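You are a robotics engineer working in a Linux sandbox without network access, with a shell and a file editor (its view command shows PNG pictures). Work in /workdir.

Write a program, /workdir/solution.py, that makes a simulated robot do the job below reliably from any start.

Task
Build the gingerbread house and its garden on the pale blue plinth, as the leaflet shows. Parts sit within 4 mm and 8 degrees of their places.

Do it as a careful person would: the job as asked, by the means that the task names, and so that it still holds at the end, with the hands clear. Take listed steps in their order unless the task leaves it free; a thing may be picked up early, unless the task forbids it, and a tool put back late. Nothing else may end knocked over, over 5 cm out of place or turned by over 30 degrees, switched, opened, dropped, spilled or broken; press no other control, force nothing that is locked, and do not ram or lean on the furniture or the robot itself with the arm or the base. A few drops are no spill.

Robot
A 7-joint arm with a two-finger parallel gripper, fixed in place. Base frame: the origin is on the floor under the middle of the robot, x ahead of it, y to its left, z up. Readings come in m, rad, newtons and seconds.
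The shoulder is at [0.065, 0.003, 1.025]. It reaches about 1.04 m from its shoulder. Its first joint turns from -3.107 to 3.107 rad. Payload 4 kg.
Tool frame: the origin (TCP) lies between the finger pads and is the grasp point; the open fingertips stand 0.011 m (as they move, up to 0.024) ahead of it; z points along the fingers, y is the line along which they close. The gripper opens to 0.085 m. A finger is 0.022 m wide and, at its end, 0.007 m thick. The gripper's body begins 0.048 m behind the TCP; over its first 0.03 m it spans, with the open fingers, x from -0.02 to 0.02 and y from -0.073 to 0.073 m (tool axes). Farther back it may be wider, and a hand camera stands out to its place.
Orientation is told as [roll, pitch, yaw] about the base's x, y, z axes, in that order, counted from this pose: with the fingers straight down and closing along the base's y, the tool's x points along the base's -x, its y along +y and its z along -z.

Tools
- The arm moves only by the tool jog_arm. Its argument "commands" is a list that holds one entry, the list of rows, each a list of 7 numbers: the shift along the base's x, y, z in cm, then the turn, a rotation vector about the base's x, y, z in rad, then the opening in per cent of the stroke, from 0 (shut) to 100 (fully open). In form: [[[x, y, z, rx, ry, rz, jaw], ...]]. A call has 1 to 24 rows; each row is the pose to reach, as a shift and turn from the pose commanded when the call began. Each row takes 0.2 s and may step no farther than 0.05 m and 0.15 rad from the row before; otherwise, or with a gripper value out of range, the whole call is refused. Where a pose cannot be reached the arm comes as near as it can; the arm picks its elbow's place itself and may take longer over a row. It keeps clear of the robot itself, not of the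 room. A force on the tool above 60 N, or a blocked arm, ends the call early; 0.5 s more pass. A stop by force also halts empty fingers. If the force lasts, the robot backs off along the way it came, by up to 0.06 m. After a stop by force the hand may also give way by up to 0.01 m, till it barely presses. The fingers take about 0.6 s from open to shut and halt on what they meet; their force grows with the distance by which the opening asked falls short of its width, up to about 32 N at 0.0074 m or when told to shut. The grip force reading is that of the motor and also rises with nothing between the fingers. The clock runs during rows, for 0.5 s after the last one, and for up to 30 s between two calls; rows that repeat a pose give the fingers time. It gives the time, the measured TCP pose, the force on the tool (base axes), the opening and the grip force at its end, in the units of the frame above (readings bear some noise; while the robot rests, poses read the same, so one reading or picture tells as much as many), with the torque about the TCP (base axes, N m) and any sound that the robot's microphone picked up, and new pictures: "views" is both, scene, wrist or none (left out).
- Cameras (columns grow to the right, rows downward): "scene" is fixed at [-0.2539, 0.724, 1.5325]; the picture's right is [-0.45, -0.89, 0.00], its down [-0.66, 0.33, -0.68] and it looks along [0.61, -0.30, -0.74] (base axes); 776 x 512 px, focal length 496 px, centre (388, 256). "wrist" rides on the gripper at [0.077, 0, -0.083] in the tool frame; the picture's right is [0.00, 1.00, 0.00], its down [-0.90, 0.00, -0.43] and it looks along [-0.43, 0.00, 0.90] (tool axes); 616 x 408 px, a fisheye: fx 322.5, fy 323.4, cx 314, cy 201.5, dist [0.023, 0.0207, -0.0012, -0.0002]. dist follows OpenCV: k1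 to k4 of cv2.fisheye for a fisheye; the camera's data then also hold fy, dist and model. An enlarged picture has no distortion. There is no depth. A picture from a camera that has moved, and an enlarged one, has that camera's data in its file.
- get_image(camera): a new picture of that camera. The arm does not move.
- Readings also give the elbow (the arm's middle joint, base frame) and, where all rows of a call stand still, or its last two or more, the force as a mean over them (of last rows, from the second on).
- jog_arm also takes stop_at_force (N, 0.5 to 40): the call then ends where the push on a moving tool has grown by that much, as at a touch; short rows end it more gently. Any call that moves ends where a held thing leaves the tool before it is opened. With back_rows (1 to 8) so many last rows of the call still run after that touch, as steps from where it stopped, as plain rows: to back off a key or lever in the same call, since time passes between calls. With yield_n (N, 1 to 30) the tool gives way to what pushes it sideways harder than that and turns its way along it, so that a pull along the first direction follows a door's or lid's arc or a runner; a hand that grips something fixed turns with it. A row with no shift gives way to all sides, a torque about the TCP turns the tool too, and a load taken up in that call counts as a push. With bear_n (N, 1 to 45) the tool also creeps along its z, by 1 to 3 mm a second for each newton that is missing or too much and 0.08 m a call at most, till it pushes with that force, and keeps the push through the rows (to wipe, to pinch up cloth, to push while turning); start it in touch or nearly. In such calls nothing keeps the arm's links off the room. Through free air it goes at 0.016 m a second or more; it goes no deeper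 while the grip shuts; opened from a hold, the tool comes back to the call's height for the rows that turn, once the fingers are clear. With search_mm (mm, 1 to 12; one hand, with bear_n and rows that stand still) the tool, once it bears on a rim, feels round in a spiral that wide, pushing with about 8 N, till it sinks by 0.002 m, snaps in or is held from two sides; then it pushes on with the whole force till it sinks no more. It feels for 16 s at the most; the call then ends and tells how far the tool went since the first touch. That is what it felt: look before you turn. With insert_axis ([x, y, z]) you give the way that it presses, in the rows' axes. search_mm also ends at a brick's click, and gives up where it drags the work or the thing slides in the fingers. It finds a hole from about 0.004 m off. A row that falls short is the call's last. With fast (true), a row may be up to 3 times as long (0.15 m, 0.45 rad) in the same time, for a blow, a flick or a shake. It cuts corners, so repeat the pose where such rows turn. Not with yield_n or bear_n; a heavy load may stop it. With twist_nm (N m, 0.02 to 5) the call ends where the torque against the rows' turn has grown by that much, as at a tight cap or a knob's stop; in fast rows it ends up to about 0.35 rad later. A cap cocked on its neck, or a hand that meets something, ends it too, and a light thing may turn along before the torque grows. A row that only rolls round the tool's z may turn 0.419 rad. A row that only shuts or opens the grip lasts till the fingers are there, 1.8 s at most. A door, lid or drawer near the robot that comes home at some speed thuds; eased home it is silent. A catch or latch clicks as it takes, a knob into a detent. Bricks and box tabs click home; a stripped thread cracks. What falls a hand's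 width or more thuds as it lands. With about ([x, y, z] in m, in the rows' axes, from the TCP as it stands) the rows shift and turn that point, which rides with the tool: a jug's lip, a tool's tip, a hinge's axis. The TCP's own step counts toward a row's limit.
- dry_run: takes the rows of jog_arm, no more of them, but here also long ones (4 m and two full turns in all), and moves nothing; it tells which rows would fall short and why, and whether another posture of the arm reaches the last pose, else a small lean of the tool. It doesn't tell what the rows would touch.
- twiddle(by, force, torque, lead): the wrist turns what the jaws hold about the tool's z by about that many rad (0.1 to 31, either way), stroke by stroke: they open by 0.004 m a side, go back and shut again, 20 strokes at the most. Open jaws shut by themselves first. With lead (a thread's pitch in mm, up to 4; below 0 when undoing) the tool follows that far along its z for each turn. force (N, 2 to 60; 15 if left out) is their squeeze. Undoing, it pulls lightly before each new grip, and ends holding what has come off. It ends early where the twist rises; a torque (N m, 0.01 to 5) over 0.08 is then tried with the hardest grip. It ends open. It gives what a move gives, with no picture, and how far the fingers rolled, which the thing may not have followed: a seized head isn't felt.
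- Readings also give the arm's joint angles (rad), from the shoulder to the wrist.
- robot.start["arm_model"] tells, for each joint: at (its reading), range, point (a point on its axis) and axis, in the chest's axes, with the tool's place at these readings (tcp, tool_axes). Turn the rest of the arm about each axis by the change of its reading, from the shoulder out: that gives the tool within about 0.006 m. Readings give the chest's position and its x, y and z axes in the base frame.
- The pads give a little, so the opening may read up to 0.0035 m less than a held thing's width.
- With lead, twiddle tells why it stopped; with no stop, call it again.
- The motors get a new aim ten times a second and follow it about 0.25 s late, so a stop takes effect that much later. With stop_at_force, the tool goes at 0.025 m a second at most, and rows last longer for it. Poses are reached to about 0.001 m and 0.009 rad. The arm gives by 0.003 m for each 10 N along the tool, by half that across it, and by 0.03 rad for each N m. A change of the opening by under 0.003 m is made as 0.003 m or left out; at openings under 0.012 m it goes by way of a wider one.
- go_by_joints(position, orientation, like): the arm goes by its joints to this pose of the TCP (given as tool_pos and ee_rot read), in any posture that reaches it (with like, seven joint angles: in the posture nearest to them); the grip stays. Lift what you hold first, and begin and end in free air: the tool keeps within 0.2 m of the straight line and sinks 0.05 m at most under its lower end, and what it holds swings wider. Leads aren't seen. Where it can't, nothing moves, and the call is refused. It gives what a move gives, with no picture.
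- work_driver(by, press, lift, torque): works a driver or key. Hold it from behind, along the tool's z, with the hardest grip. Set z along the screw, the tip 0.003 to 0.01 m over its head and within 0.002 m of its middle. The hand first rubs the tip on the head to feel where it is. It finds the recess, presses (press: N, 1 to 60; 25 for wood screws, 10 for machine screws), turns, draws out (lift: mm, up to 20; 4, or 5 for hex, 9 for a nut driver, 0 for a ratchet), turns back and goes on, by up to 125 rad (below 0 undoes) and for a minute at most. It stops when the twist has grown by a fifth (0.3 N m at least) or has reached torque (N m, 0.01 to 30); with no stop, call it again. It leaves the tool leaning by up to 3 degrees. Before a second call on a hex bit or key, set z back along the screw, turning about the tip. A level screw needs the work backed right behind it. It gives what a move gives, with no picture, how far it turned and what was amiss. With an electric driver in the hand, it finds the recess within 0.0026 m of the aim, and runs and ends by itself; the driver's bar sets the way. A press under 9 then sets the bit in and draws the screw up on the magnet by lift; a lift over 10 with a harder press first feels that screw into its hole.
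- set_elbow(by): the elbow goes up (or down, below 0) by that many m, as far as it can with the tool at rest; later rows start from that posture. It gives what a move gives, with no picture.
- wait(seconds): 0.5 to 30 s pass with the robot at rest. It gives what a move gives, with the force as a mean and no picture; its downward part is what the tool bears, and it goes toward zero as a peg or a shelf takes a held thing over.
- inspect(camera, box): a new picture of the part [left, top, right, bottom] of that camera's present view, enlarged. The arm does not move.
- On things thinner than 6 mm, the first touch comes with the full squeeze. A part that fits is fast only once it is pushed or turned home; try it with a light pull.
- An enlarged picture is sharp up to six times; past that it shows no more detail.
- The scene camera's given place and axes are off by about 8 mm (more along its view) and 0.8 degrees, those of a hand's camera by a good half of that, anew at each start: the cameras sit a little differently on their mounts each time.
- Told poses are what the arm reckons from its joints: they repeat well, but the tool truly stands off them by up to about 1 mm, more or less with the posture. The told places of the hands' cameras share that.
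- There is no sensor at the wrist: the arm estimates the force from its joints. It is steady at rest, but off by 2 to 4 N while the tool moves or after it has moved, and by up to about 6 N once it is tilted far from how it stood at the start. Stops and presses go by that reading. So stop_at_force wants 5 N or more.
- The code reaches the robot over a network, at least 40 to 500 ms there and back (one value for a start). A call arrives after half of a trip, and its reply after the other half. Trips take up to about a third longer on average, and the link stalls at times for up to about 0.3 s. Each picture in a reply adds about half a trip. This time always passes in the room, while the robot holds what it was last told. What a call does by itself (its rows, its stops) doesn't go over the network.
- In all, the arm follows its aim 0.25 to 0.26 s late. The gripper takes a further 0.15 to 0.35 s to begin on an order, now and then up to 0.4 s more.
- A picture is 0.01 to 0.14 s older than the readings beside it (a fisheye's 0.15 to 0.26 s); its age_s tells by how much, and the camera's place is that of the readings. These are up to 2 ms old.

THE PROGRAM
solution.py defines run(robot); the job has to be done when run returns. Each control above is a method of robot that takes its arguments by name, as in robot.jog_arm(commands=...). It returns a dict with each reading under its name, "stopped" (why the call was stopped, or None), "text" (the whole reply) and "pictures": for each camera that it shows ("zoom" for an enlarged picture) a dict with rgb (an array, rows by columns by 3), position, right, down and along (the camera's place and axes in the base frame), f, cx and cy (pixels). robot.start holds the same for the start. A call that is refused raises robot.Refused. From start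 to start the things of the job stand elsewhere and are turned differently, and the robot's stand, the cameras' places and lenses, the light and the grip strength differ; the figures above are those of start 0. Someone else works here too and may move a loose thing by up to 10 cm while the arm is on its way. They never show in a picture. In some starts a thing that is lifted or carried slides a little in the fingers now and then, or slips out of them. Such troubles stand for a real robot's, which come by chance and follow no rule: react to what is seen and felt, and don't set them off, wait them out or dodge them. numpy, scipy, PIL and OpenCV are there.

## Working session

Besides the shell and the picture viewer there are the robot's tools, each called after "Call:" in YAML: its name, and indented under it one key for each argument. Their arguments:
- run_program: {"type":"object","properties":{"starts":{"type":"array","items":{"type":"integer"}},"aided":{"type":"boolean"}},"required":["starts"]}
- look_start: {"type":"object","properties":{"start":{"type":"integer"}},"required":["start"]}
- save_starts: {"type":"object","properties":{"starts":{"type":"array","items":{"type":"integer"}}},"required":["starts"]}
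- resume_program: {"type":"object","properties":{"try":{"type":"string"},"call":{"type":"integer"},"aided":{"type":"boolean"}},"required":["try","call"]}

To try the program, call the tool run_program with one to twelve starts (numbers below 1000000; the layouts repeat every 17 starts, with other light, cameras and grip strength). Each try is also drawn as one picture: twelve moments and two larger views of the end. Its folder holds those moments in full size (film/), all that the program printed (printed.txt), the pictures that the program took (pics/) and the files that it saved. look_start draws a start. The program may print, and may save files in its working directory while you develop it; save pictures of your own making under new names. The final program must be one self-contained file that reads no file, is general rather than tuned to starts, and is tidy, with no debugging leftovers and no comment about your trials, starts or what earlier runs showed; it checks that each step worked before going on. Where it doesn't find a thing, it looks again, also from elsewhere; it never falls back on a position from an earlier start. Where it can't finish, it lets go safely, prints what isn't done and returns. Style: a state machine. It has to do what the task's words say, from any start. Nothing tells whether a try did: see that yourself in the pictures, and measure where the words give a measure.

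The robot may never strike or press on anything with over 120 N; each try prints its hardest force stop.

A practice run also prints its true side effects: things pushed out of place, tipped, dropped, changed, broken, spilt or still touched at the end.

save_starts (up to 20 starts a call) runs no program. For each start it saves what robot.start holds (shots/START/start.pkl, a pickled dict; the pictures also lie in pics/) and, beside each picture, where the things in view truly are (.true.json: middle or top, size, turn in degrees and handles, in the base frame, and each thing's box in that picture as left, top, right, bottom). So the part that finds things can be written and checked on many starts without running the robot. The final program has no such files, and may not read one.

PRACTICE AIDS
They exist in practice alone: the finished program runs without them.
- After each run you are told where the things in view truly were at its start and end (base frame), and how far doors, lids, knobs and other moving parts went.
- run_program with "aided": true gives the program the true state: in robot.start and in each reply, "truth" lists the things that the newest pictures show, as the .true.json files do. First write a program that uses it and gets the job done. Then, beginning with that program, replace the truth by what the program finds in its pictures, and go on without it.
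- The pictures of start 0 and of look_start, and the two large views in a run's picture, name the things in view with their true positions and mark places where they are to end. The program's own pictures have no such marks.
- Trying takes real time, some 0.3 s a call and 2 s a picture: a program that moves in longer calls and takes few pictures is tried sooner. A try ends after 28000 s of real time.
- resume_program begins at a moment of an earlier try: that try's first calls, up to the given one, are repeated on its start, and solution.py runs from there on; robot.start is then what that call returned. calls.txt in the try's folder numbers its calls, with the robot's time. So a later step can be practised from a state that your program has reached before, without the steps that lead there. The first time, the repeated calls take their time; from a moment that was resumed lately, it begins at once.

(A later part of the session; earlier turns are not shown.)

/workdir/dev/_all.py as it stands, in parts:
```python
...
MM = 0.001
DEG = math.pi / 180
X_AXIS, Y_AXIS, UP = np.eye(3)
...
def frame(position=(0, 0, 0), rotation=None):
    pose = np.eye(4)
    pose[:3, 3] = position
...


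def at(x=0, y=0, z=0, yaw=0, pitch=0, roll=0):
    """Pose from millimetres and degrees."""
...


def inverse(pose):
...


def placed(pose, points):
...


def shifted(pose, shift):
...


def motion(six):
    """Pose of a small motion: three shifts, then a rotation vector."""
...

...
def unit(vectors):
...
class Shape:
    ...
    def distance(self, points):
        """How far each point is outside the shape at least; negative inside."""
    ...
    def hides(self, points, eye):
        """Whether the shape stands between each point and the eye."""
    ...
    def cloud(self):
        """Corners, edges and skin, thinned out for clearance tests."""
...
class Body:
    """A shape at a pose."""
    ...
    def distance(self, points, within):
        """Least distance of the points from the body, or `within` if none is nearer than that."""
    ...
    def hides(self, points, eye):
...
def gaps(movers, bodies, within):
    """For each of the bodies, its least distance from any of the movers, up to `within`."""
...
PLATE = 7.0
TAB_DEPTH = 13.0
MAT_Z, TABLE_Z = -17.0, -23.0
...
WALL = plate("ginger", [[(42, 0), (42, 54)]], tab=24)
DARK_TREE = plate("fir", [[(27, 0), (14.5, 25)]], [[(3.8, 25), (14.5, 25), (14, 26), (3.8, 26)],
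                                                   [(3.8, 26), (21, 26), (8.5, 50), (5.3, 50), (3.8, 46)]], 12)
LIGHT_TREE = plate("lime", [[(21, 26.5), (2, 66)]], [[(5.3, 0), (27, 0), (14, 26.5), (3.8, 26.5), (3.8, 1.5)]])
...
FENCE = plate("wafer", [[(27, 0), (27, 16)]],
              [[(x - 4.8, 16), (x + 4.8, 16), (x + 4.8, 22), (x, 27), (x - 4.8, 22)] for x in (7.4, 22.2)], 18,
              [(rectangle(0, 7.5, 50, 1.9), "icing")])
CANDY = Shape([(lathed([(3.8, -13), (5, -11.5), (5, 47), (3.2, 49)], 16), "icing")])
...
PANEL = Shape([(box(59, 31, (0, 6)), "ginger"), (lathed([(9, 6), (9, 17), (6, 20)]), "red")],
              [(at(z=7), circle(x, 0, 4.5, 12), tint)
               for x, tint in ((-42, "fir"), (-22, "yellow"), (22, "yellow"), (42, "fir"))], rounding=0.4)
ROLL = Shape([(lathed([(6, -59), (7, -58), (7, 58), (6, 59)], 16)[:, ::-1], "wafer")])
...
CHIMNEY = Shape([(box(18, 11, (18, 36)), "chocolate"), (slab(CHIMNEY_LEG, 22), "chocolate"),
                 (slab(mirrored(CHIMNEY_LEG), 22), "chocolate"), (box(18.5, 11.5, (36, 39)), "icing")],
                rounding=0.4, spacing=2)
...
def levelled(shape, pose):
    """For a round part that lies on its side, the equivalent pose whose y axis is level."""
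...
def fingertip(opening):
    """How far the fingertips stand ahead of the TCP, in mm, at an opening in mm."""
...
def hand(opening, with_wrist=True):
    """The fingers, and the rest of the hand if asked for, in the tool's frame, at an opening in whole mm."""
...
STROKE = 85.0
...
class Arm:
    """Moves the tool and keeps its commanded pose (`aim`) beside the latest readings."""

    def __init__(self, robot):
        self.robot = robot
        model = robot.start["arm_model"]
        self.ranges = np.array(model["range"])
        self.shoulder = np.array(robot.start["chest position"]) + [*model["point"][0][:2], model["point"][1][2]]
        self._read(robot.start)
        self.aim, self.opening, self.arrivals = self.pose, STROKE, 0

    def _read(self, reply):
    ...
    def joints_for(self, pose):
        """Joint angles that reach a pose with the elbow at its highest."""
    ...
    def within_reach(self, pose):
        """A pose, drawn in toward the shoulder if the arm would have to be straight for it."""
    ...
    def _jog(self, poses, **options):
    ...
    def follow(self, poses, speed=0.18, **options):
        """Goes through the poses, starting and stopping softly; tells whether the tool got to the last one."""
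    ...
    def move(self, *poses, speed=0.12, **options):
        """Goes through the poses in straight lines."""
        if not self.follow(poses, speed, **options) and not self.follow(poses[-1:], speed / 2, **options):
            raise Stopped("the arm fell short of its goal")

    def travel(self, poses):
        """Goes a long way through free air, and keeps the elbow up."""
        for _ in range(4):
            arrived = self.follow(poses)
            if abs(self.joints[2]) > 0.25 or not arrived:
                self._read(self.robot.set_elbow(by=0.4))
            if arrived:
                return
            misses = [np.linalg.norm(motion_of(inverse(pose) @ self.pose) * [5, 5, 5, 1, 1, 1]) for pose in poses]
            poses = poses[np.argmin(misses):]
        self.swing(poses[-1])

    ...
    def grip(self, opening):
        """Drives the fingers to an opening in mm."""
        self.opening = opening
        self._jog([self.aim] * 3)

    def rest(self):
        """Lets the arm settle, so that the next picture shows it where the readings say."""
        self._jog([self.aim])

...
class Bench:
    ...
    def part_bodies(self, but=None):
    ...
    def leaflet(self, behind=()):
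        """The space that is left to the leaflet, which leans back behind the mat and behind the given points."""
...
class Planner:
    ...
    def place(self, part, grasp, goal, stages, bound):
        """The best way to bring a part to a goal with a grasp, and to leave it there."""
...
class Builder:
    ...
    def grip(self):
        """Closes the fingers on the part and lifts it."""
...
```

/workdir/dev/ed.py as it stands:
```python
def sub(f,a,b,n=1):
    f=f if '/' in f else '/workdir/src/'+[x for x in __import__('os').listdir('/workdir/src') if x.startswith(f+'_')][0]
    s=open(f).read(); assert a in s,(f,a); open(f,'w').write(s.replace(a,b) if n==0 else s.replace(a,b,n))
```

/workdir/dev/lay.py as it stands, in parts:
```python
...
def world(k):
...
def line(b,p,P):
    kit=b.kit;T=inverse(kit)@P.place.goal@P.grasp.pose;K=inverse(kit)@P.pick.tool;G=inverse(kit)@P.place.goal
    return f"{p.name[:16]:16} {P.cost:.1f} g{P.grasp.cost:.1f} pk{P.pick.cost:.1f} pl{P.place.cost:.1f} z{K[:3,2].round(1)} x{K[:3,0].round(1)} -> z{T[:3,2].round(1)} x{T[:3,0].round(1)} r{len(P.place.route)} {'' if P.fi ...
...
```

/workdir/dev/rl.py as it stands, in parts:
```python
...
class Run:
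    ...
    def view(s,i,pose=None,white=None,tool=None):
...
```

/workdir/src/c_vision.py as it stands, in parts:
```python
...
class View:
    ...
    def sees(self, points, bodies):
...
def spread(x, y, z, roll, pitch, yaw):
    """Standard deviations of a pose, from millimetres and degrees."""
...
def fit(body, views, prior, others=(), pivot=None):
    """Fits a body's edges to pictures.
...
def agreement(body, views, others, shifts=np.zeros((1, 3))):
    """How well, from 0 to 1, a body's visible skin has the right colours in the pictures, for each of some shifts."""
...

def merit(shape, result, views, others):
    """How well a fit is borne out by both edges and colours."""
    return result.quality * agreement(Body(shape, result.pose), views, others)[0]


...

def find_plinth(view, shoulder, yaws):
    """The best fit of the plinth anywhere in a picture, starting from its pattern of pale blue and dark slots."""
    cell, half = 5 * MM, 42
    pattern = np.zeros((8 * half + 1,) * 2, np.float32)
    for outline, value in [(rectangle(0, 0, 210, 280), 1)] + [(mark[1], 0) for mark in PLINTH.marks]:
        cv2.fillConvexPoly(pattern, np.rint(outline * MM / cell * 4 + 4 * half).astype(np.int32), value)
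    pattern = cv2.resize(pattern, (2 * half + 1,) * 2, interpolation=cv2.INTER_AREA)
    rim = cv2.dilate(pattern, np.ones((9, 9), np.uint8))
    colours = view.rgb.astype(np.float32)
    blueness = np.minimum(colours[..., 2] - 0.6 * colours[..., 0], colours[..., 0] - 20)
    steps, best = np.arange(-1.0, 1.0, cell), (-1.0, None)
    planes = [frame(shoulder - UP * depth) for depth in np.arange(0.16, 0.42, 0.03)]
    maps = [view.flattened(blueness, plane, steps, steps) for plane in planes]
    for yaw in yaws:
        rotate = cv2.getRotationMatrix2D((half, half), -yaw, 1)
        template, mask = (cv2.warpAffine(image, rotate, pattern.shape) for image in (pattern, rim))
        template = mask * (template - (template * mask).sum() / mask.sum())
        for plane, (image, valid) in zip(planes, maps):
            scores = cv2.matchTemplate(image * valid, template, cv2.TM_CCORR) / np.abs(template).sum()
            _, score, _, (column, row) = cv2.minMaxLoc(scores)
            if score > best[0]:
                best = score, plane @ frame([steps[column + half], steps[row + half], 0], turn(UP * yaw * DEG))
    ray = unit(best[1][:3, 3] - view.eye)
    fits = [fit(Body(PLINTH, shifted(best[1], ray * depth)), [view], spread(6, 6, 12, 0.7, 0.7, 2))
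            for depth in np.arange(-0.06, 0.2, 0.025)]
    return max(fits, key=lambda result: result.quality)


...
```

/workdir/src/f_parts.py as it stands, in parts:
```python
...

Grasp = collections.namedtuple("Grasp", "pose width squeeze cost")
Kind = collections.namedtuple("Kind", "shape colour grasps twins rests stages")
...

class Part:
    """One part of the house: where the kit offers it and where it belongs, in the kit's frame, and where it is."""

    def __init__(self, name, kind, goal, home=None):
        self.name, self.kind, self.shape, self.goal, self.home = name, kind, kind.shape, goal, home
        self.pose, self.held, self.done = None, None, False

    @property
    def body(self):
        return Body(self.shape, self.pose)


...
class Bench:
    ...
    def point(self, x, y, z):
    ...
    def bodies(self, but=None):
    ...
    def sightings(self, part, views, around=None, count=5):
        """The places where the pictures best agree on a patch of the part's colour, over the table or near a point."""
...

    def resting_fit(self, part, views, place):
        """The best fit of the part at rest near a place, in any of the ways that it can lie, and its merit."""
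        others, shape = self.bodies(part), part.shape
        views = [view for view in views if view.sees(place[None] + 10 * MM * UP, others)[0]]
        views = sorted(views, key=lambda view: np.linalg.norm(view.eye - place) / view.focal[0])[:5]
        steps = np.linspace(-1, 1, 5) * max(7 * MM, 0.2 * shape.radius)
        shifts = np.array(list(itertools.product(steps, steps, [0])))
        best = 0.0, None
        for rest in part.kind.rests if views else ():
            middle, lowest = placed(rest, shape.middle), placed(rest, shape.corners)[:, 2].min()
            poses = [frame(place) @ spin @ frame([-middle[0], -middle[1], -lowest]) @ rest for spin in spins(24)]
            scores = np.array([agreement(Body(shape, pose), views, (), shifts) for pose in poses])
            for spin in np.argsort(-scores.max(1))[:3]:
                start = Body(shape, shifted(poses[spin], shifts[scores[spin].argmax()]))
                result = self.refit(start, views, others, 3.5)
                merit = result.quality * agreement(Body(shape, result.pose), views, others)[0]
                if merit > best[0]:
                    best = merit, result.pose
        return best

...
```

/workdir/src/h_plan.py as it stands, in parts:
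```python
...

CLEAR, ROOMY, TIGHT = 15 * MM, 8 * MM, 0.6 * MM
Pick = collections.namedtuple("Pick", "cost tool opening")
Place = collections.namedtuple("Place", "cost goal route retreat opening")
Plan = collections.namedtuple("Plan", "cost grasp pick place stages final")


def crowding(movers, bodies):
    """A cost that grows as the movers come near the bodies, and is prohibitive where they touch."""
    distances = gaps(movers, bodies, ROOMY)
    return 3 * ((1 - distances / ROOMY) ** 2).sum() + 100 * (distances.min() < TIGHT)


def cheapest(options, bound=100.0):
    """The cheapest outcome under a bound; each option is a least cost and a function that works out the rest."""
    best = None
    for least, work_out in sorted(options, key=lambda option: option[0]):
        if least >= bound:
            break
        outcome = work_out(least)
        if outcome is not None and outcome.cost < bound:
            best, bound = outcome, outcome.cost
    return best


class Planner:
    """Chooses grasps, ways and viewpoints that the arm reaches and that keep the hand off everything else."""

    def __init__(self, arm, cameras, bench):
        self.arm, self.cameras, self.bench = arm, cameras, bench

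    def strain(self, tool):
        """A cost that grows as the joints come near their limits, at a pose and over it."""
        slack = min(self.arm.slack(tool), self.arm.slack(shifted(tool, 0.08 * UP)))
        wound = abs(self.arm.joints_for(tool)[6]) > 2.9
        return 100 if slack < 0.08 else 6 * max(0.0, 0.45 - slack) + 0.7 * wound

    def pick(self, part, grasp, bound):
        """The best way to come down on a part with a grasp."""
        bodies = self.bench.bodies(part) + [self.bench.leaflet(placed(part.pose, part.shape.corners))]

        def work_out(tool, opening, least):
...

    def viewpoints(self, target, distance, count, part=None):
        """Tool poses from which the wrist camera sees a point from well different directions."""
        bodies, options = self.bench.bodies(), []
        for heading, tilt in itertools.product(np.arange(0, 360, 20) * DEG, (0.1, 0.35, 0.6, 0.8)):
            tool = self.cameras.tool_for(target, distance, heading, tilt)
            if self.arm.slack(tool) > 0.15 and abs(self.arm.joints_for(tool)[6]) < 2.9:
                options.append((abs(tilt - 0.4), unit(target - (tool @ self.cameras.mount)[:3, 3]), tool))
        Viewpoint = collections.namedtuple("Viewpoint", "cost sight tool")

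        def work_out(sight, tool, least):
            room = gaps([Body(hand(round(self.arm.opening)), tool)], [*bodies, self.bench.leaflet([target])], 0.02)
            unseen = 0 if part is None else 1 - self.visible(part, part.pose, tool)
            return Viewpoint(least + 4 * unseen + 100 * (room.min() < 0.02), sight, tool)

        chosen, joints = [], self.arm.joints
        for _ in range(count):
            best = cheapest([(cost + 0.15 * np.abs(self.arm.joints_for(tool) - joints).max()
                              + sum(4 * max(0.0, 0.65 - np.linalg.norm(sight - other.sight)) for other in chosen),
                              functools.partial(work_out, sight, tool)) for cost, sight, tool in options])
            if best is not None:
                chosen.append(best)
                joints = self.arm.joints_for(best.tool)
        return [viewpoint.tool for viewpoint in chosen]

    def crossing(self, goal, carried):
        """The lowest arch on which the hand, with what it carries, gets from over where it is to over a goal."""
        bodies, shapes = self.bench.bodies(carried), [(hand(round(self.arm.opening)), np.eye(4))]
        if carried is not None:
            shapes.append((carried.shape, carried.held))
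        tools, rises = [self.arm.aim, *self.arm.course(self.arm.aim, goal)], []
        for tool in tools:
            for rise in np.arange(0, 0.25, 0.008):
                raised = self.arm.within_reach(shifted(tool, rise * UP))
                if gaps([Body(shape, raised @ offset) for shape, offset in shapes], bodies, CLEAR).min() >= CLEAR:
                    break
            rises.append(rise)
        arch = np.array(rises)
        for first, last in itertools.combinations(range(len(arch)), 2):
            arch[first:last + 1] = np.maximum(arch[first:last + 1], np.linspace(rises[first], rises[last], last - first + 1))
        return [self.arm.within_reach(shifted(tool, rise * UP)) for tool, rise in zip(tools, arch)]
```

```bash
cd /workdir/dev && python - <<'EOF'
from ed import sub
s=open('/workdir/src/c_vision.py').read()
a=s.index('def merit(shape, result, views, others):'); b=s.index('def find_plinth(')
s=s[:a]+'''Finding = collections.namedtuple("Finding", "merit pose")
NOTHING = Finding(0.0, None)


def best_of(findings):
    return max([NOTHING, *findings], key=lambda finding: finding.merit)


def measure(body, views, others, prior, pivot):
    """Fits a body, and rates from 0 to 1 how well both edges and colours bear the fit out."""
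    result = fit(body, views, prior, others, pivot)
    return Finding(result.quality * agreement(Body(body.shape, result.pose), views, others)[0], result.pose)


def track(body, views, others, pivot, usual, possible):
    """Measures a body that is usually about where it is thought to be, but may have slid or turned much farther.

    `usual` and `possible` are standard deviations along and about the axes of `pivot`.
    """
    best = measure(body, views, others, usual, pivot)
    steps = [np.arange(-4, 5) * 1.5 * reach if reach > 2 * MM else [0] for reach in possible[:3]]
    slides = np.array(list(itertools.product(*steps))) @ pivot[:3, :3].T
    scores = agreement(Body(body.shape, best.pose), views, others, slides)
    slide = slides[np.argmax(scores * (1 - 2 * np.linalg.norm(slides, axis=1)))]
    starts = [shifted(best.pose, slide)] if slide.any() else []
    if best.merit < 0.65:
        turns = [sign * 2.3 * angles for angles in np.diag(possible)[3:] if angles.max() > 5 * DEG for sign in (1, -1)]
        starts += [body.pose] + [pivot @ motion(six) @ inverse(pivot) @ body.pose for six in turns]
    poses = [fit(Body(body.shape, start), views, possible, others, pivot).pose for start in starts]
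    rival = best_of(measure(Body(body.shape, pose), views, others, usual, pivot) for pose in poses)
    return rival if rival.merit > 1.1 * best.merit + 0.06 else best


'''+s[b:]
open('/workdir/src/c_vision.py','w').write(s)

sub('e','''        self.aim, self.opening, self.arrivals = self.pose, STROKE, 0
''','''        self.aim = self.origin = self.pose
        self.opening, self.arrivals = STROKE, 0
''')
sub('e','''"""Moves the tool and keeps its commanded pose (`aim`) beside the latest readings."""''','''"""Moves the tool; keeps the readings, the commanded pose (`aim`) and where the last move began (`origin`)."""''')
sub('e','''        """Goes through the poses in straight lines."""
        if not''','''        """Goes through the poses in straight lines."""
        self.origin = self.aim
        if not''')
sub('e','''    def travel(self, poses):
        """Goes a long way through free air, and keeps the elbow up."""
''','''    def feel(self, pose, speed, force):
        """Goes toward a pose until it meets a force; tells whether the way was free."""
        self.origin = self.aim
        try:
            return self.follow([pose], speed, stop_at_force=force)
        except Stopped:
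            return False

    def back_off(self):
        """Goes a short way back toward where the last move began."""
        way = self.origin[:3, 3] - self.aim[:3, 3]
        self.move(shifted(self.aim, unit(way) * min(25 * MM, np.linalg.norm(way))), speed=0.04)

    def travel(self, poses):
        """Goes a long way through free air, and keeps the elbow up."""
        self.origin = shifted(self.aim, 0.2 * UP)
''')
sub('e','''        self.opening = opening
        self._jog([self.aim] * 3)
''','''        self.opening = opening
        try:
            self._jog([self.aim] * 3)
        except Stopped:
            self._jog([self.aim] * 3)
''')

s=open('/workdir/src/f_parts.py').read()
a=s.index('Grasp = collections'); b=s.index('class Part:')
s=s[:a]+'''# A grip is a width in mm, how many mm short of it the jaws are driven at each try, and the force that then holds.
Grip = collections.namedtuple("Grip", "width shortfalls firm")
Grasp = collections.namedtuple("Grasp", "pose grip cost")
# Twins are turns that leave a part the same, rests the ways it can lie, stages the heights by which it is let down.
Kind = collections.namedtuple("Kind", "shape colour grasps twins rests stages")

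# Plates break and gumdrops dent in a hard grip, so the jaws only just close on them.
PLATE_GRIP = Grip(PLATE, (0.85,) * 5, 2.4)
GUMDROP_GRIP = Grip(18, (1.2, 1.4, 1.4, 1.5, 1.6), 2.2)
CANDY_GRIP = Grip(10, (2.0,) * 3, 2.8)
ROLL_GRIP = Grip(14, (3.5,) * 3, 2.6)
KNOB_GRIP = Grip(18, (2.0, 2.5, 3.0), 6.5)
CHIMNEY_FACE_GRIP, CHIMNEY_SIDE_GRIP = (Grip(width, (1.5, 2.0, 2.5), 5.5) for width in (22, 36))
TAB_STAGES = (TAB_DEPTH + 4, TAB_DEPTH - 5, 0)
GUMDROP_DEPTH = 13.0


def grasps(grip, heights, leans=(0,), across=0, offsets=(0,), past=0, cost=0.0):
    """Ways to hold a part with a grip.

    The fingertips reach `past` mm beyond one of the heights, best the first; the tool leans in the plane of its pads.
    """
    return [Grasp(at(yaw=across) @ at(x=offset, z=height, pitch=lean) @ at(yaw=side, roll=180)
                  @ at(z=past - fingertip(grip.width)), grip,
                  cost + min(3.0, (lean / 30) ** 2) + abs(height - heights[0]) / 5 + abs(offset) / 25)
            for height, lean, offset, side in itertools.product(
                heights, sorted({sign * lean for lean in leans for sign in (1, -1)}), offsets, (0, 180))]


def spins(count):
    return [at(yaw=360 * k / count) for k in range(count)]


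def plate_kind(shape, colour, heights, twins=1, stages=TAB_STAGES, offsets=(0,)):
    holds = grasps(PLATE_GRIP, heights, (0, 12, 22, 32, 42), offsets=offsets)
    return Kind(shape, colour, holds, spins(twins), [at(roll=90)], stages)


def gumdrop_kind(shape, colour):
    holds = (grasps(GUMDROP_GRIP, (12,), (0, 12)) + grasps(GUMDROP_GRIP, (14,), (22,))
             + grasps(GUMDROP_GRIP, (10.5,), (35, 48, 56)) + grasps(GUMDROP_GRIP, (12,), (72, 90, 108), past=3))
    return Kind(shape, colour, holds, spins(24), [at(), at(pitch=90)], (GUMDROP_DEPTH + 4, GUMDROP_DEPTH - 6))


WALLS = plate_kind(WALL, "ginger", (29, 35), 2, offsets=(0, 8, -8, 16, -16, 26, -26))
DARK_TREES = plate_kind(DARK_TREE, "fir", (26, 30), 2)
LIGHT_TREES = plate_kind(LIGHT_TREE, "lime", (51.5, 54), 2, (54, 43, 18, 0))
FENCES = plate_kind(FENCE, "wafer", (6, 10), 2)
CANDIES = Kind(CANDY, "icing", grasps(CANDY_GRIP, (24,), (0, 15, 30)) + grasps(CANDY_GRIP, (32,), (64,), past=-0.8),
               spins(24), [at(pitch=90)], TAB_STAGES)
PANELS = Kind(PANEL, "ginger", [grasp for across, cost in ((0, 0), (45, 0.8), (90, 1.2), (135, 0.8))
                                for height, lean in ((7.5, 0), (10, 15), (12.5, 30))
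                                for grasp in grasps(KNOB_GRIP, (height,), (lean,), across, cost=cost + lean / 12)],
              spins(2), [at()], (16, 0))
ROLLS = Kind(ROLL, "wafer", [grasp for height, lean in ((-3.5, 0), (-2.5, 12), (-0.5, 24), (1.5, 36))
                             for grasp in grasps(ROLL_GRIP, (height,), (lean,), offsets=range(-30, 31, 10))],
             [spin @ at(roll=angle) for spin in spins(2) for angle in (0, 8, -8)], [at()], (10, 0))
CHIMNEYS = Kind(CHIMNEY, "chocolate", grasps(CHIMNEY_FACE_GRIP, (20.5, 24), (0, 15, 45))
                + grasps(CHIMNEY_SIDE_GRIP, (20.5, 16), (0, 15, 45), 90, cost=0.3)
                + grasps(CHIMNEY_FACE_GRIP, (25,), (70, 90, 110, 135), past=2)
                + grasps(CHIMNEY_SIDE_GRIP, (20,), (70, 90, 110, 135, 180), 90, past=2),
                spins(2), [at(), at(roll=90), at(pitch=90), at(roll=180)], (23, 0))


'''+s[b:]
s=s.replace('''        self.pose, self.held, self.done = None, None, False
''','''        self.pose, self.held, self.done = None, None, False
        self.mishaps = []
''')
a=s.index('    def resting_fit('); 
s=s[:a]+'''    def measure(self, part, pose, views, mm):
        """Measures a part that may lie so many mm from a pose."""
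        body = Body(part.shape, pose)
        finding = measure(body, views, self.bodies(part), spread(mm, mm, 2, 3.5, 3.5, 2 * mm), frame(body.middle))
        return finding._replace(pose=levelled(part.shape, finding.pose))

    def at_rest(self, part, views, place):
        """The best finding of a part near a place: lying in any way that it can, or seated where it fits."""
        others, shape = self.bodies(part), part.shape
        views = [view for view in views if view.sees(place[None] + 10 * MM * UP, others)[0]]
        views = sorted(views, key=lambda view: np.linalg.norm(view.eye - place) / view.focal[0])[:5]
        steps = np.linspace(-1, 1, 5) * max(7 * MM, 0.2 * shape.radius)
        shifts, starts = np.array(list(itertools.product(steps, steps, [0]))), []
        for rest in part.kind.rests if views else ():
            poses = [lying(shape, spin @ rest, place) for spin in spins(24)]
            scores = np.array([agreement(Body(shape, pose), views, (), shifts) for pose in poses])
            starts += [shifted(poses[spin], shifts[scores[spin].argmax()]) for spin in np.argsort(-scores.max(1))[:3]]
        return best_of(self.measure(part, start, views, 3.5) for start in starts)

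    def seated(self, part, views):
        """The best finding of a part in its place in the kit or in the house."""
        return best_of(self.measure(part, self.kit @ seat, views, 2) for seat in (part.home, part.goal)
                       if seat is not None)

    def locate(self, part, views, around=None):
        """The best finding of a part that lies loose, anywhere or near a point."""
        return best_of(self.at_rest(part, views, place) for place in self.sightings(part, views, around))

    def sits_right(self, part):
        """Whether a part is well within what the task allows of its place."""
        goal = self.kit @ part.goal
        miss = np.linalg.norm(part.body.middle - placed(goal, part.shape.middle))
        axes = [0] if part.shape is ROLL else [2] if len(part.kind.twins) > 2 else [0, 2]
        return miss < 3 * MM and all(abs(goal[:3, axis] @ part.pose[:3, axis]) > math.cos(6 * DEG) for axis in axes)

    def covered(self, part):
        """Whether another part rests on this one."""
        later = [other.body for other in self.parts[self.parts.index(part) + 1:] if other.done]
        return (gaps([Body(part.shape, shifted(part.pose, 6 * MM * UP))], later, MM) < -2 * MM).any()
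'''
s=s.replace('''The best finding of a part near a place: lying in any way that it can, or seated where it fits.''','''The best finding of a part near a place, in any of the ways that it can lie.''')
s=s.replace('''class Part:
''','''def lying(shape, rest, place):
    """The pose of a shape that is turned as `rest` and lies on a level surface, with its middle over a place."""
    middle, lowest = placed(rest, shape.middle), placed(rest, shape.corners)[:, 2].min()
    return shifted(rest, place - [middle[0], middle[1], lowest])


class Part:
''')
open('/workdir/src/f_parts.py','w').write(s)
EOF
```

```text
(no output)
```

```bash
cd /workdir/dev && python - <<'EOF'
s=open('/workdir/src/h_plan.py').read()
a=s.index('CLEAR, ROOMY'); b=s.index('    def viewpoints(')
s=s[:a]+'''CLEAR, ROOMY, TIGHT = 15 * MM, 8 * MM, 0.6 * MM
EASY, DETOUR, HOPELESS = 13.0, 3.0, 45.0
Pick = collections.namedtuple("Pick", "cost pose opening")
Place = collections.namedtuple("Place", "cost goal route stages retreat opening")
Plan = collections.namedtuple("Plan", "cost grasp pick place final")
Viewpoint = collections.namedtuple("Viewpoint", "cost sight tool")


def crowding(movers, bodies):
    """A cost that grows as the movers come near the bodies, and is prohibitive where they touch."""
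    distances = gaps(movers, bodies, ROOMY)
    return 3 * ((1 - distances / ROOMY) ** 2).sum() + HOPELESS * (distances.min() < TIGHT)


def cheapest(options, bound=HOPELESS):
    """The cheapest outcome under a bound; each option is a least cost and a function that works out the rest."""
    best = None
    for least, work_out in sorted(options, key=lambda option: option[0]):
        if least >= bound:
            break
        outcome = work_out(least)
        if outcome is not None and outcome.cost < bound:
            best, bound = outcome, outcome.cost
    return best


def raised(pose, mm):
    return shifted(pose, mm * MM * UP)


class Planner:
    """Chooses grasps, ways and viewpoints that the arm reaches and that keep the hand off everything else."""

    def __init__(self, arm, cameras, bench):
        self.arm, self.cameras, self.bench = arm, cameras, bench

    def strain(self, tool):
        """A cost that grows as the joints come near their limits, at a pose and over it."""
        if tool[2, 2] > -0.4 or abs(tool[2, 1]) > 0.65:
            return HOPELESS
        slack = min(self.arm.slack(tool), self.arm.slack(raised(tool, 80)))
        wound = abs(self.arm.joints_for(tool)[6]) > 2.9
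        return HOPELESS if slack < 0.08 else 6 * max(0.0, 0.45 - slack) + 0.7 * wound

    def pick(self, part, pose, grasp, bound=HOPELESS):
        """The best way to come down with a grasp on a part at a pose."""
        bodies = self.bench.bodies(part) + [self.bench.leaflet(placed(pose, part.shape.corners))]

        def work_out(twin, opening, least):
            hands = [Body(hand(opening), raised(twin @ grasp.pose, rise)) for rise in (0, 15, 35, 60)]
            return Pick(least + crowding(hands, bodies), twin, opening)

        options = []
        for twin in (pose @ twin for twin in part.kind.twins):
            tool = twin @ grasp.pose
            cost = self.strain(tool) + 30 * tool[2, 1] ** 2
            cost += 2 * sum(np.abs((tool - other) * [1, 1, 1, 25]).max() < 0.1 for other in part.mishaps)
            options += [(cost + extra, functools.partial(work_out, twin, round(grasp.grip.width + play)))
                        for play, extra in ((13, 0), (7, 0.5))]
        return cheapest(options, bound)

    def routes(self, entry):
        """Ways for a part to get over its goal: straight, from the front, or twisted between its neighbours."""
        front = shifted(entry, -45 * MM * self.bench.kit[:3, 0])
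        return [(0.0, [raised(entry, 25), entry]), (0.8, [raised(front, 20), front, entry]),
                *[(0.8, [raised(entry, 60) @ at(yaw=twist), entry @ at(yaw=twist), entry]) for twist in (25, -25)]]

    def place(self, part, goal, stages, grasp, bound=HOPELESS):
        """The best way to bring a part to a goal with a grasp, and to leave it there."""
        bodies = self.bench.bodies(part) + [self.bench.leaflet()]
        closed, opening = round(grasp.grip.width), round(grasp.grip.width + 9)

        def bring(twin, route, least):
            above = [raised(route[0], rise) for rise in (25, 50)]
            cost = crowding([Body(hand(closed), pose @ grasp.pose) for pose in route + above], bodies)
            cost += crowding([Body(part.shape, pose) for pose in route[:-1] + above], bodies)
            cost += 3 * (1 - self.visible(part, route[-1], route[-1] @ grasp.pose))
            return Place(least + cost, twin, route, stages, None, opening)

        def leave(place, tool, retreat, least):
            hands = [Body(hand(opening), raised(shifted(tool, retreat * share), rise))
                     for share, rise in ((0, 0), (0.3, 0), (0.6, 0), (1, 0), (1, 25), (1, 50))]
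            return place._replace(cost=least + crowding(hands, bodies), retreat=retreat)

        def work_out(twin, least):
            tool = raised(twin, stages[-1]) @ grasp.pose
            if gaps([Body(hand(opening), tool)], bodies, ROOMY).min() < TIGHT:
                return None
            place = cheapest([(least + extra + 0.5 * self.strain(route[0] @ grasp.pose),
                               functools.partial(bring, twin, route))
                              for extra, route in self.routes(raised(twin, stages[0]))], bound)
            ways = [UP, -tool[:3, 2], -self.bench.kit[:3, 0]]
            return place and cheapest([(place.cost + 0.1 * rank, functools.partial(leave, place, tool, way * 45 * MM))
                                       for rank, way in enumerate(ways) if abs(way @ tool[:3, 1]) < 0.15], bound)

        twins = [goal @ twin for twin in part.kind.twins]
        return cheapest([(self.strain(twin @ grasp.pose) + 30 * (goal[:3, 2] @ (twin @ grasp.pose)[:3, 1]) ** 2
                          * (part.shape is ROLL), functools.partial(work_out, twin)) for twin in twins], bound)

    def visible(self, part, pose, tool):
        """The share of a part at a pose that the rest of the kit leaves open to the wrist camera."""
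        points = placed(pose, part.shape.cloud[::len(part.shape.cloud) // 40 + 1])
        eye = (tool @ self.cameras.mount)[:3, 3]
        return 1 - np.any([body.hides(points, eye) for body in self.bench.part_bodies(part)], 0).mean()

    def transfer(self, part, goal, stages, final):
        """The best plan for taking a part to a goal with one grasp, or None."""
        def work_out(grasp, least):
            pick = self.pick(part, part.pose, grasp, HOPELESS - least)
            place = pick and self.place(part, goal, stages, grasp, HOPELESS - least - pick.cost)
            return place and Plan(least + pick.cost + place.cost, grasp, pick, place, final)

        return cheapest([(grasp.cost, functools.partial(work_out, grasp)) for grasp in part.kind.grasps])

    def stations(self, part):
        """Where a part can be set down for a while, and by which stages: vacant slots, or a free spot of the mat."""
        bench, shape = self.bench, part.shape
        foot = shape.corners[shape.corners[:, 2] < -10 * MM]
        slots = [(bench.kit @ other.home, part.kind.stages) for other in bench.parts if other.home is not None and (
            other is part or other.done and len(foot) and other.shape.distance(foot).max() < 0.1 * MM)]
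        if slots and part.pose[2, 2] > 0.9:
            return slots
        obstacles, edge = [bench.plinth, *bench.fixtures[3:], *bench.part_bodies(part)], round(shape.radius / MM)

        def worth(spot):
            column = spot + np.outer(np.arange(3, 40, 6) * MM, UP)
            room = min(body.distance(column, shape.radius + 0.05) for body in obstacles) - shape.radius
            return min(room, 3 * room - 0.03) - 0.25 * abs(np.linalg.norm((spot - self.arm.shoulder)[:2]) - 0.55)

        spot = max((bench.point(x, y, MAT_Z) for x in range(edge - 165, 125 - edge, 15)
                    for y in range(edge - 415, 415 - edge, 15)), key=worth)
        return slots + [(lying(shape, frame(rotation=bench.kit[:3, :3]) @ spin @ rest, spot), (12, 0))
                        for rest in part.kind.rests for spin in spins(8)]

    def plan(self, part):
        """The first leg of the best way for a part to its place, with up to two stops for a new grasp, or None."""
        goal, stages = self.bench.kit @ part.goal, part.kind.stages
        direct = self.transfer(part, goal, stages, True)
        if direct is not None and direct.cost < EASY:
            return direct

        def costs(way, *where):
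            outcomes = [way(part, *where, grasp) for grasp in part.kind.grasps]
            return np.array([math.inf if outcome is None else outcome.cost + grasp.cost / 2
                             for outcome, grasp in zip(outcomes, part.kind.grasps)])

        stations = self.stations(part)
        table = np.array([costs(self.pick, pose) for pose, _ in stations])
        onward = (table + costs(self.place, goal, stages)).min(1)
        onward = np.minimum(onward, ((table[:, None] + table).min(2) + DETOUR + onward).min(1))
        totals = (table + costs(self.pick, part.pose)).min(1) + DETOUR + onward
        for index in np.argsort(totals):
            if totals[index] < (math.inf if direct is None else direct.cost):
                leg = self.transfer(part, *stations[index], False)
                if leg is not None:
                    return leg
        return direct

    def refuge(self, part, grasp):
        """The best way to set a held part down out of the way, or None."""
        places = [self.place(part, pose, stages, grasp) for pose, stages in self.stations(part)]
        return min(filter(None, places), key=lambda place: place.cost, default=None)

'''+s[b:]
s=s.replace('''        Viewpoint = collections.namedtuple("Viewpoint", "cost sight tool")
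''','')
s=s.replace("100 * (room.min() < 0.02)","HOPELESS * (room.min() < 0.02)")
s=s.replace('''                raised = self.arm.within_reach(shifted(tool, rise * UP))
                if gaps([Body(shape, raised @ offset)''','''                lifted = self.arm.within_reach(shifted(tool, rise * UP))
                if gaps([Body(shape, lifted @ offset)''')
s=s.replace('''            arch[first:last + 1] = np.maximum(arch[first:last + 1], np.linspace(rises[first], rises[last], last - first + 1))
''','''            chord = np.linspace(rises[first], rises[last], last - first + 1)
            arch[first:last + 1] = np.maximum(arch[first:last + 1], chord)
''')
# simpler twin cost for round parts at the goal
s=s.replace('''        twins = [goal @ twin for twin in part.kind.twins]
        return cheapest([(self.strain(twin @ grasp.pose) + 30 * (goal[:3, 2] @ (twin @ grasp.pose)[:3, 1]) ** 2
                          * (part.shape is ROLL), functools.partial(work_out, twin)) for twin in twins], bound)
''','''        return cheapest([(self.strain(goal @ twin @ grasp.pose) + 30 * twin[2, 1] ** 2,
                          functools.partial(work_out, goal @ twin)) for twin in part.kind.twins], bound)
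''')
open('/workdir/src/h_plan.py','w').write(s)
from ed import sub
sub('/workdir/dev/lay.py','K=inverse(kit)@P.pick.tool','K=inverse(kit)@P.pick.pose@P.grasp.pose')
EOF
(timeout 560 python lay.py 0 1 2 3 4 5 6 7 8 c=10 > /tmp/l1.txt 2>&1 &) ; timeout 560 python lay.py 9 10 11 12 13 14 15 16 c=10 > /tmp/l2.txt 2>&1; sleep 20; cat /tmp/l1.txt /tmp/l2.txt
```

```text
0 shoulder [-557.  -62.  282.]
   ridge roll  2.5 g0.0 pk0.7 pl1.7 z[0 0 -1.] x[0 1. 0.] -> z[0 0 -1.] x[ 1. 0 0.] r2  11s
   orange gumdrop 4.1 g1.4 pk2.2 pl0.6 z[ 0.8 0 -0.6] x[ 0.6 0 0.8] -> z[-0.4 -0.4 -0.8] x[ 0.6 0.6 -0.6] r2 [-119. -399. -17.] 10s
   orange gumdrop 0.9 g0.2 pk0.0 pl0.7 z[ 0.2 -0.1 -1. ] x[-0.9 0.3 -0.2] -> z[ 0.2 0.1 -1. ] x[-0.8 -0.5 -0.2] r2  2s
1 shoulder [-557.  -62.  282.]
   ridge roll  2.3 g0.0 pk0.5 pl1.7 z[0 0 -1.] x[0 1. 0.] -> z[0 0 -1.] x[1. 0 0.] r2  10s
2 shoulder [-558. -111.  282.]
   left wall  12.1 g4.2 pk1.2 pl6.6 z[ 0 0.7 -0.7] x[0 0.7 0.7] -> z[ 0.7 0 -0.7] x[ 0.7 0 0.7] r3  1s
   ridge roll  3.7 g0.8 pk1.2 pl1.7 z[0 0.1 -1. ] x[-0.5 0.9 0.1] -> z[0 0 -1.] x[ 1. 0 0.] r2  9s
3 shoulder [-457.  -11.  281.]
   ridge roll  2.5 g0.0 pk0.8 pl1.7 z[ 0 0 -1.] x[0.9 0.4 0 ] -> z[0 0 -1.] x[ 1. 0 0.] r2  10s
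4 shoulder [-507. -113.  282.]
   ridge roll  2.3 g0.0 pk0.6 pl1.7 z[0 0 -1.] x[0 -1. -0.] -> z[0 0 -1.] x[1. 0 0.] r2  11s
5 shoulder [-439. -122.  282.]
   ridge roll  5.2 g0.8 pk2.6 pl1.7 z[0 0 -1.] x[-0.2 1. 0 ] -> z[0 0 -1.] x[-1. 0 -0.] r2  11s
6 shoulder [-507.   38.  280.]
   left wall  4.3 g0.2 pk0.0 pl4.1 z[ 0 0.2 -1. ] x[0 1. 0.2] -> z[ 0.2 0 -1. ] x[ 1. 0 0.2] r3  8s
   ridge roll NONE [ 199. -299.  -16.] [0. 0. 1.] 28s
   chimney   3.0 g3.0 pk0.0 pl0.0 z[0 0 -1.] x[ 0.3 1. 0 ] -> z[ 0 0 -1.] x[0.7 0.7 0 ] r2 [ 58. -207. -5.] 5s
   chimney   4.0 g2.5 pk0.4 pl1.1 z[ 0.5 0.5 -0.7] x[-0.5 -0.5 -0.7] -> z[ 0.7 0 -0.7] x[ 0.7 0 0.7] r2  0s
7 shoulder [-557. -113.  283.]
   left wall  12.0 g4.2 pk1.2 pl6.6 z[ 0 0.7 -0.7] x[0 0.7 0.7] -> z[ 0.7 0 -0.7] x[ 0.7 0 0.7] r3  1s
   ridge roll  2.3 g0.0 pk0.6 pl1.7 z[0 0 -1.] x[ 0 1. -0.] -> z[0 0 -1.] x[1. 0 0.] r2  11s
8 shoulder [-557. -113.  283.]
9 shoulder [-457.   35.  282.]
   ridge roll  2.3 g0.0 pk0.5 pl1.7 z[0 0 -1.] x[ 0 -1. 0.] -> z[0 0 -1.] x[ 1. 0 0.] r2  11s
10 shoulder [-507.  -13.  282.]
11 shoulder [-507.   40.  280.]
   ridge roll  2.3 g0.0 pk0.5 pl1.7 z[0 0 -1.] x[ 1. 0 -0.] -> z[ 0 0 -1.] x[ 1. 0 -0.] r2  9s
12 shoulder [-440. -121.  283.]
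   ridge roll  2.3 g0.0 pk0.5 pl1.7 z[0 0 -1.] x[-0.2 1. 0 ] -> z[0 0 -1.] x[1. 0 0.] r2  11s
13 shoulder [-557.  -61.  283.]
   ridge roll  2.4 g0.0 pk0.7 pl1.7 z[0 0 -1.] x[ 0.1 -1. 0 ] -> z[0 0 -1.] x[ 1. 0 0.] r2  10s
14 shoulder [-440. -120.  282.]
   ridge roll  2.4 g0.0 pk0.7 pl1.7 z[0 0 -1.] x[ 0.4 0.9 0 ] -> z[ 0 0 -1.] x[ 1. 0 -0.] r2  12s
15 shoulder [-458.  -13.  283.]
   right wall  4.3 g0.0 pk0.0 pl4.3 z[0 0 -1.] x[0 -1. -0.] -> z[ 0 0 -1.] x[ 1. 0 -0.] r3  8s
   left wall  4.3 g0.0 pk0.0 pl4.3 z[0 0 -1.] x[0 -1. -0.] -> z[ 0 0 -1.] x[ 1. 0 -0.] r3  9s
   ridge roll  2.6 g0.0 pk0.9 pl1.7 z[0 0 -1.] x[0 1. 0.] -> z[ 0 0 -1.] x[ 1. 0 -0.] r2  12s
16 shoulder [-507. -111.  281.]
```

```bash
cd /workdir/dev && cat > t24.py <<'EOF'
from lay import *
b,a,pl=world(6);p=b.parts[6]
K=inverse(b.kit)@p.pose;print(K.round(2))
for q in b.parts:
    if q.home is None: print(q.name,(placed(inverse(b.kit),q.body.middle)/MM).round())
for q in b.parts[:6]: q.pose=b.kit@q.goal
out=[]
for h,lean in ((-3.5,0),(-2.5,12),(-.5,24),(1.5,36),(-2,0),(-1.5,12)):
  for g in grasps(ROLL_GRIP,(h,),(lean,),offsets=(0,-30,30,-45,45)):
    for r in (0,8,-8,13,-13):
        tool=p.pose@at(roll=r)@g.pose
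        sl=min(a.slack(tool),a.slack(raised(tool,80)))
        if sl>0.0:
            bodies=b.bodies(p)+[b.leaflet(placed(p.pose,p.shape.corners))]
            gp=gaps([Body(hand(21),raised(tool,x)) for x in (0,15,35,60)],bodies,ROOMY)
            out.append((round(g.cost,1),h,lean,r,round(sl,2),round(gp.min()/MM,1),gp.argmin(),len(bodies)))
for o in sorted(out)[:40]: print(o)
EOF
python t24.py; ls ../runs/017_start23/pics | head -30 | tr '\n' ' '
```

```text
[[-0.19  0.98  0.    0.2 ]
 [-0.98 -0.19  0.01 -0.3 ]
 [ 0.01  0.    1.   -0.02]
 [ 0.    0.    0.    1.  ]]
left roof panel [  50. -211.   -6.]
right roof panel [  -7. -321.   -6.]
ridge roll [ 199. -299.  -16.]
chimney [-162. -448.  -10.]
orange gumdrop [-89. 526.  -9.]
purple gumdrop [-110.  200.   -1.]
(0.0, -3.5, 0, 13, np.float64(0.25), np.float64(-0.7), np.int64(1), 27)
(0.0, -3.5, 0, 13, np.float64(0.25), np.float64(-0.7), np.int64(1), 27)
(0.0, -2, 0, 13, np.float64(0.25), np.float64(0.8), np.int64(1), 27)
(0.0, -2, 0, 13, np.float64(0.25), np.float64(0.8), np.int64(1), 27)
(0.2, -2.5, 12, 8, np.float64(0.03), np.float64(-0.5), np.int64(1), 27)
(0.2, -2.5, 12, 8, np.float64(0.03), np.float64(-0.5), np.int64(1), 27)
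(0.2, -2.5, 12, 13, np.float64(0.4), np.float64(-2.0), np.int64(1), 27)
(0.2, -2.5, 12, 13, np.float64(0.4), np.float64(-2.0), np.int64(1), 27)
(0.2, -1.5, 12, 8, np.float64(0.03), np.float64(0.5), np.int64(1), 27)
(0.2, -1.5, 12, 8, np.float64(0.03), np.float64(0.5), np.int64(1), 27)
(0.2, -1.5, 12, 13, np.float64(0.4), np.float64(-1.0), np.int64(1), 27)
(0.2, -1.5, 12, 13, np.float64(0.4), np.float64(-1.0), np.int64(1), 27)
(0.6, -0.5, 24, 8, np.float64(0.17), np.float64(-0.7), np.int64(1), 27)
(0.6, -0.5, 24, 8, np.float64(0.17), np.float64(-0.7), np.int64(1), 27)
(0.6, -0.5, 24, 13, np.float64(0.46), np.float64(-2.2), np.int64(1), 27)
(0.6, -0.5, 24, 13, np.float64(0.46), np.float64(-2.2), np.int64(1), 27)
(1.2, -3.5, 0, 13, np.float64(0.12), np.float64(-0.4), np.int64(1), 27)
(1.2, -3.5, 0, 13, np.float64(0.12), np.float64(-0.4), np.int64(1), 27)
(1.2, -3.5, 0, 13, np.float64(0.33), np.float64(-1.0), np.int64(1), 27)
(1.2, -3.5, 0, 13, np.float64(0.33), np.float64(-1.0), np.int64(1), 27)
(1.2, -2, 0, 13, np.float64(0.12), np.float64(1.0), np.int64(1), 27)
(1.2, -2, 0, 13, np.float64(0.12), np.float64(1.0), np.int64(1), 27)
(1.2, -2, 0, 13, np.float64(0.33), np.float64(0.5), np.int64(1), 27)
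(1.2, -2, 0, 13, np.float64(0.33), np.float64(0.5), np.int64(1), 27)
(1.4, -2.5, 12, 8, np.float64(0.12), np.float64(-0.8), np.int64(1), 27)
(1.4, -2.5, 12, 8, np.float64(0.12), np.float64(-0.8), np.int64(1), 27)
(1.4, -2.5, 12, 13, np.float64(0.05), np.float64(-2.0), np.int64(1), 27)
(1.4, -2.5, 12, 13, np.float64(0.05), np.float64(-2.0), np.int64(1), 27)
(1.4, -2.5, 12, 13, np.float64(0.35), np.float64(-1.7), np.int64(1), 27)
(1.4, -2.5, 12, 13, np.float64(0.35), np.float64(-1.7), np.int64(1), 27)
(1.4, -2.5, 12, 13, np.float64(0.44), np.float64(-2.2), np.int64(1), 27)
(1.4, -2.5, 12, 13, np.float64(0.44), np.float64(-2.2), np.int64(1), 27)
(1.4, -1.5, 12, 8, np.float64(0.12), np.float64(0.2), np.int64(1), 27)
(1.4, -1.5, 12, 8, np.float64(0.12), np.float64(0.2), np.int64(1), 27)
(1.4, -1.5, 12, 13, np.float64(0.06), np.float64(-1.1), np.int64(1), 27)
(1.4, -1.5, 12, 13, np.float64(0.06), np.float64(-1.1), np.int64(1), 27)
(1.4, -1.5, 12, 13, np.float64(0.35), np.float64(-0.7), np.int64(1), 27)
(1.4, -1.5, 12, 13, np.float64(0.35), np.float64(-0.7), np.int64(1), 27)
(1.4, -1.5, 12, 13, np.float64(0.45), np.float64(-1.3), np.int64(1), 27)
(1.4, -1.5, 12, 13, np.float64(0.45), np.float64(-1.3), np.int64(1), 27)
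000_scene.json 000_scene.png 000_wrist.json 000_wrist.png 001_scene.json 001_scene.png 006_wrist.json 006_wrist.png 009_wrist.json 009_wrist.png 014_wrist.json 014_wrist.png 019_wrist.json 019_wrist.png 023_wrist.json 023_wrist.png 028_wrist.json 028_wrist.png 034_wrist.json 034_wrist.png 035_zoom.json 035_zoom.png 036_zoom.json 036_zoom.png 041_wrist.json 041_wrist.png 048_wrist.json 048_wrist.png 049_zoom.json 049_zoom.png 
```

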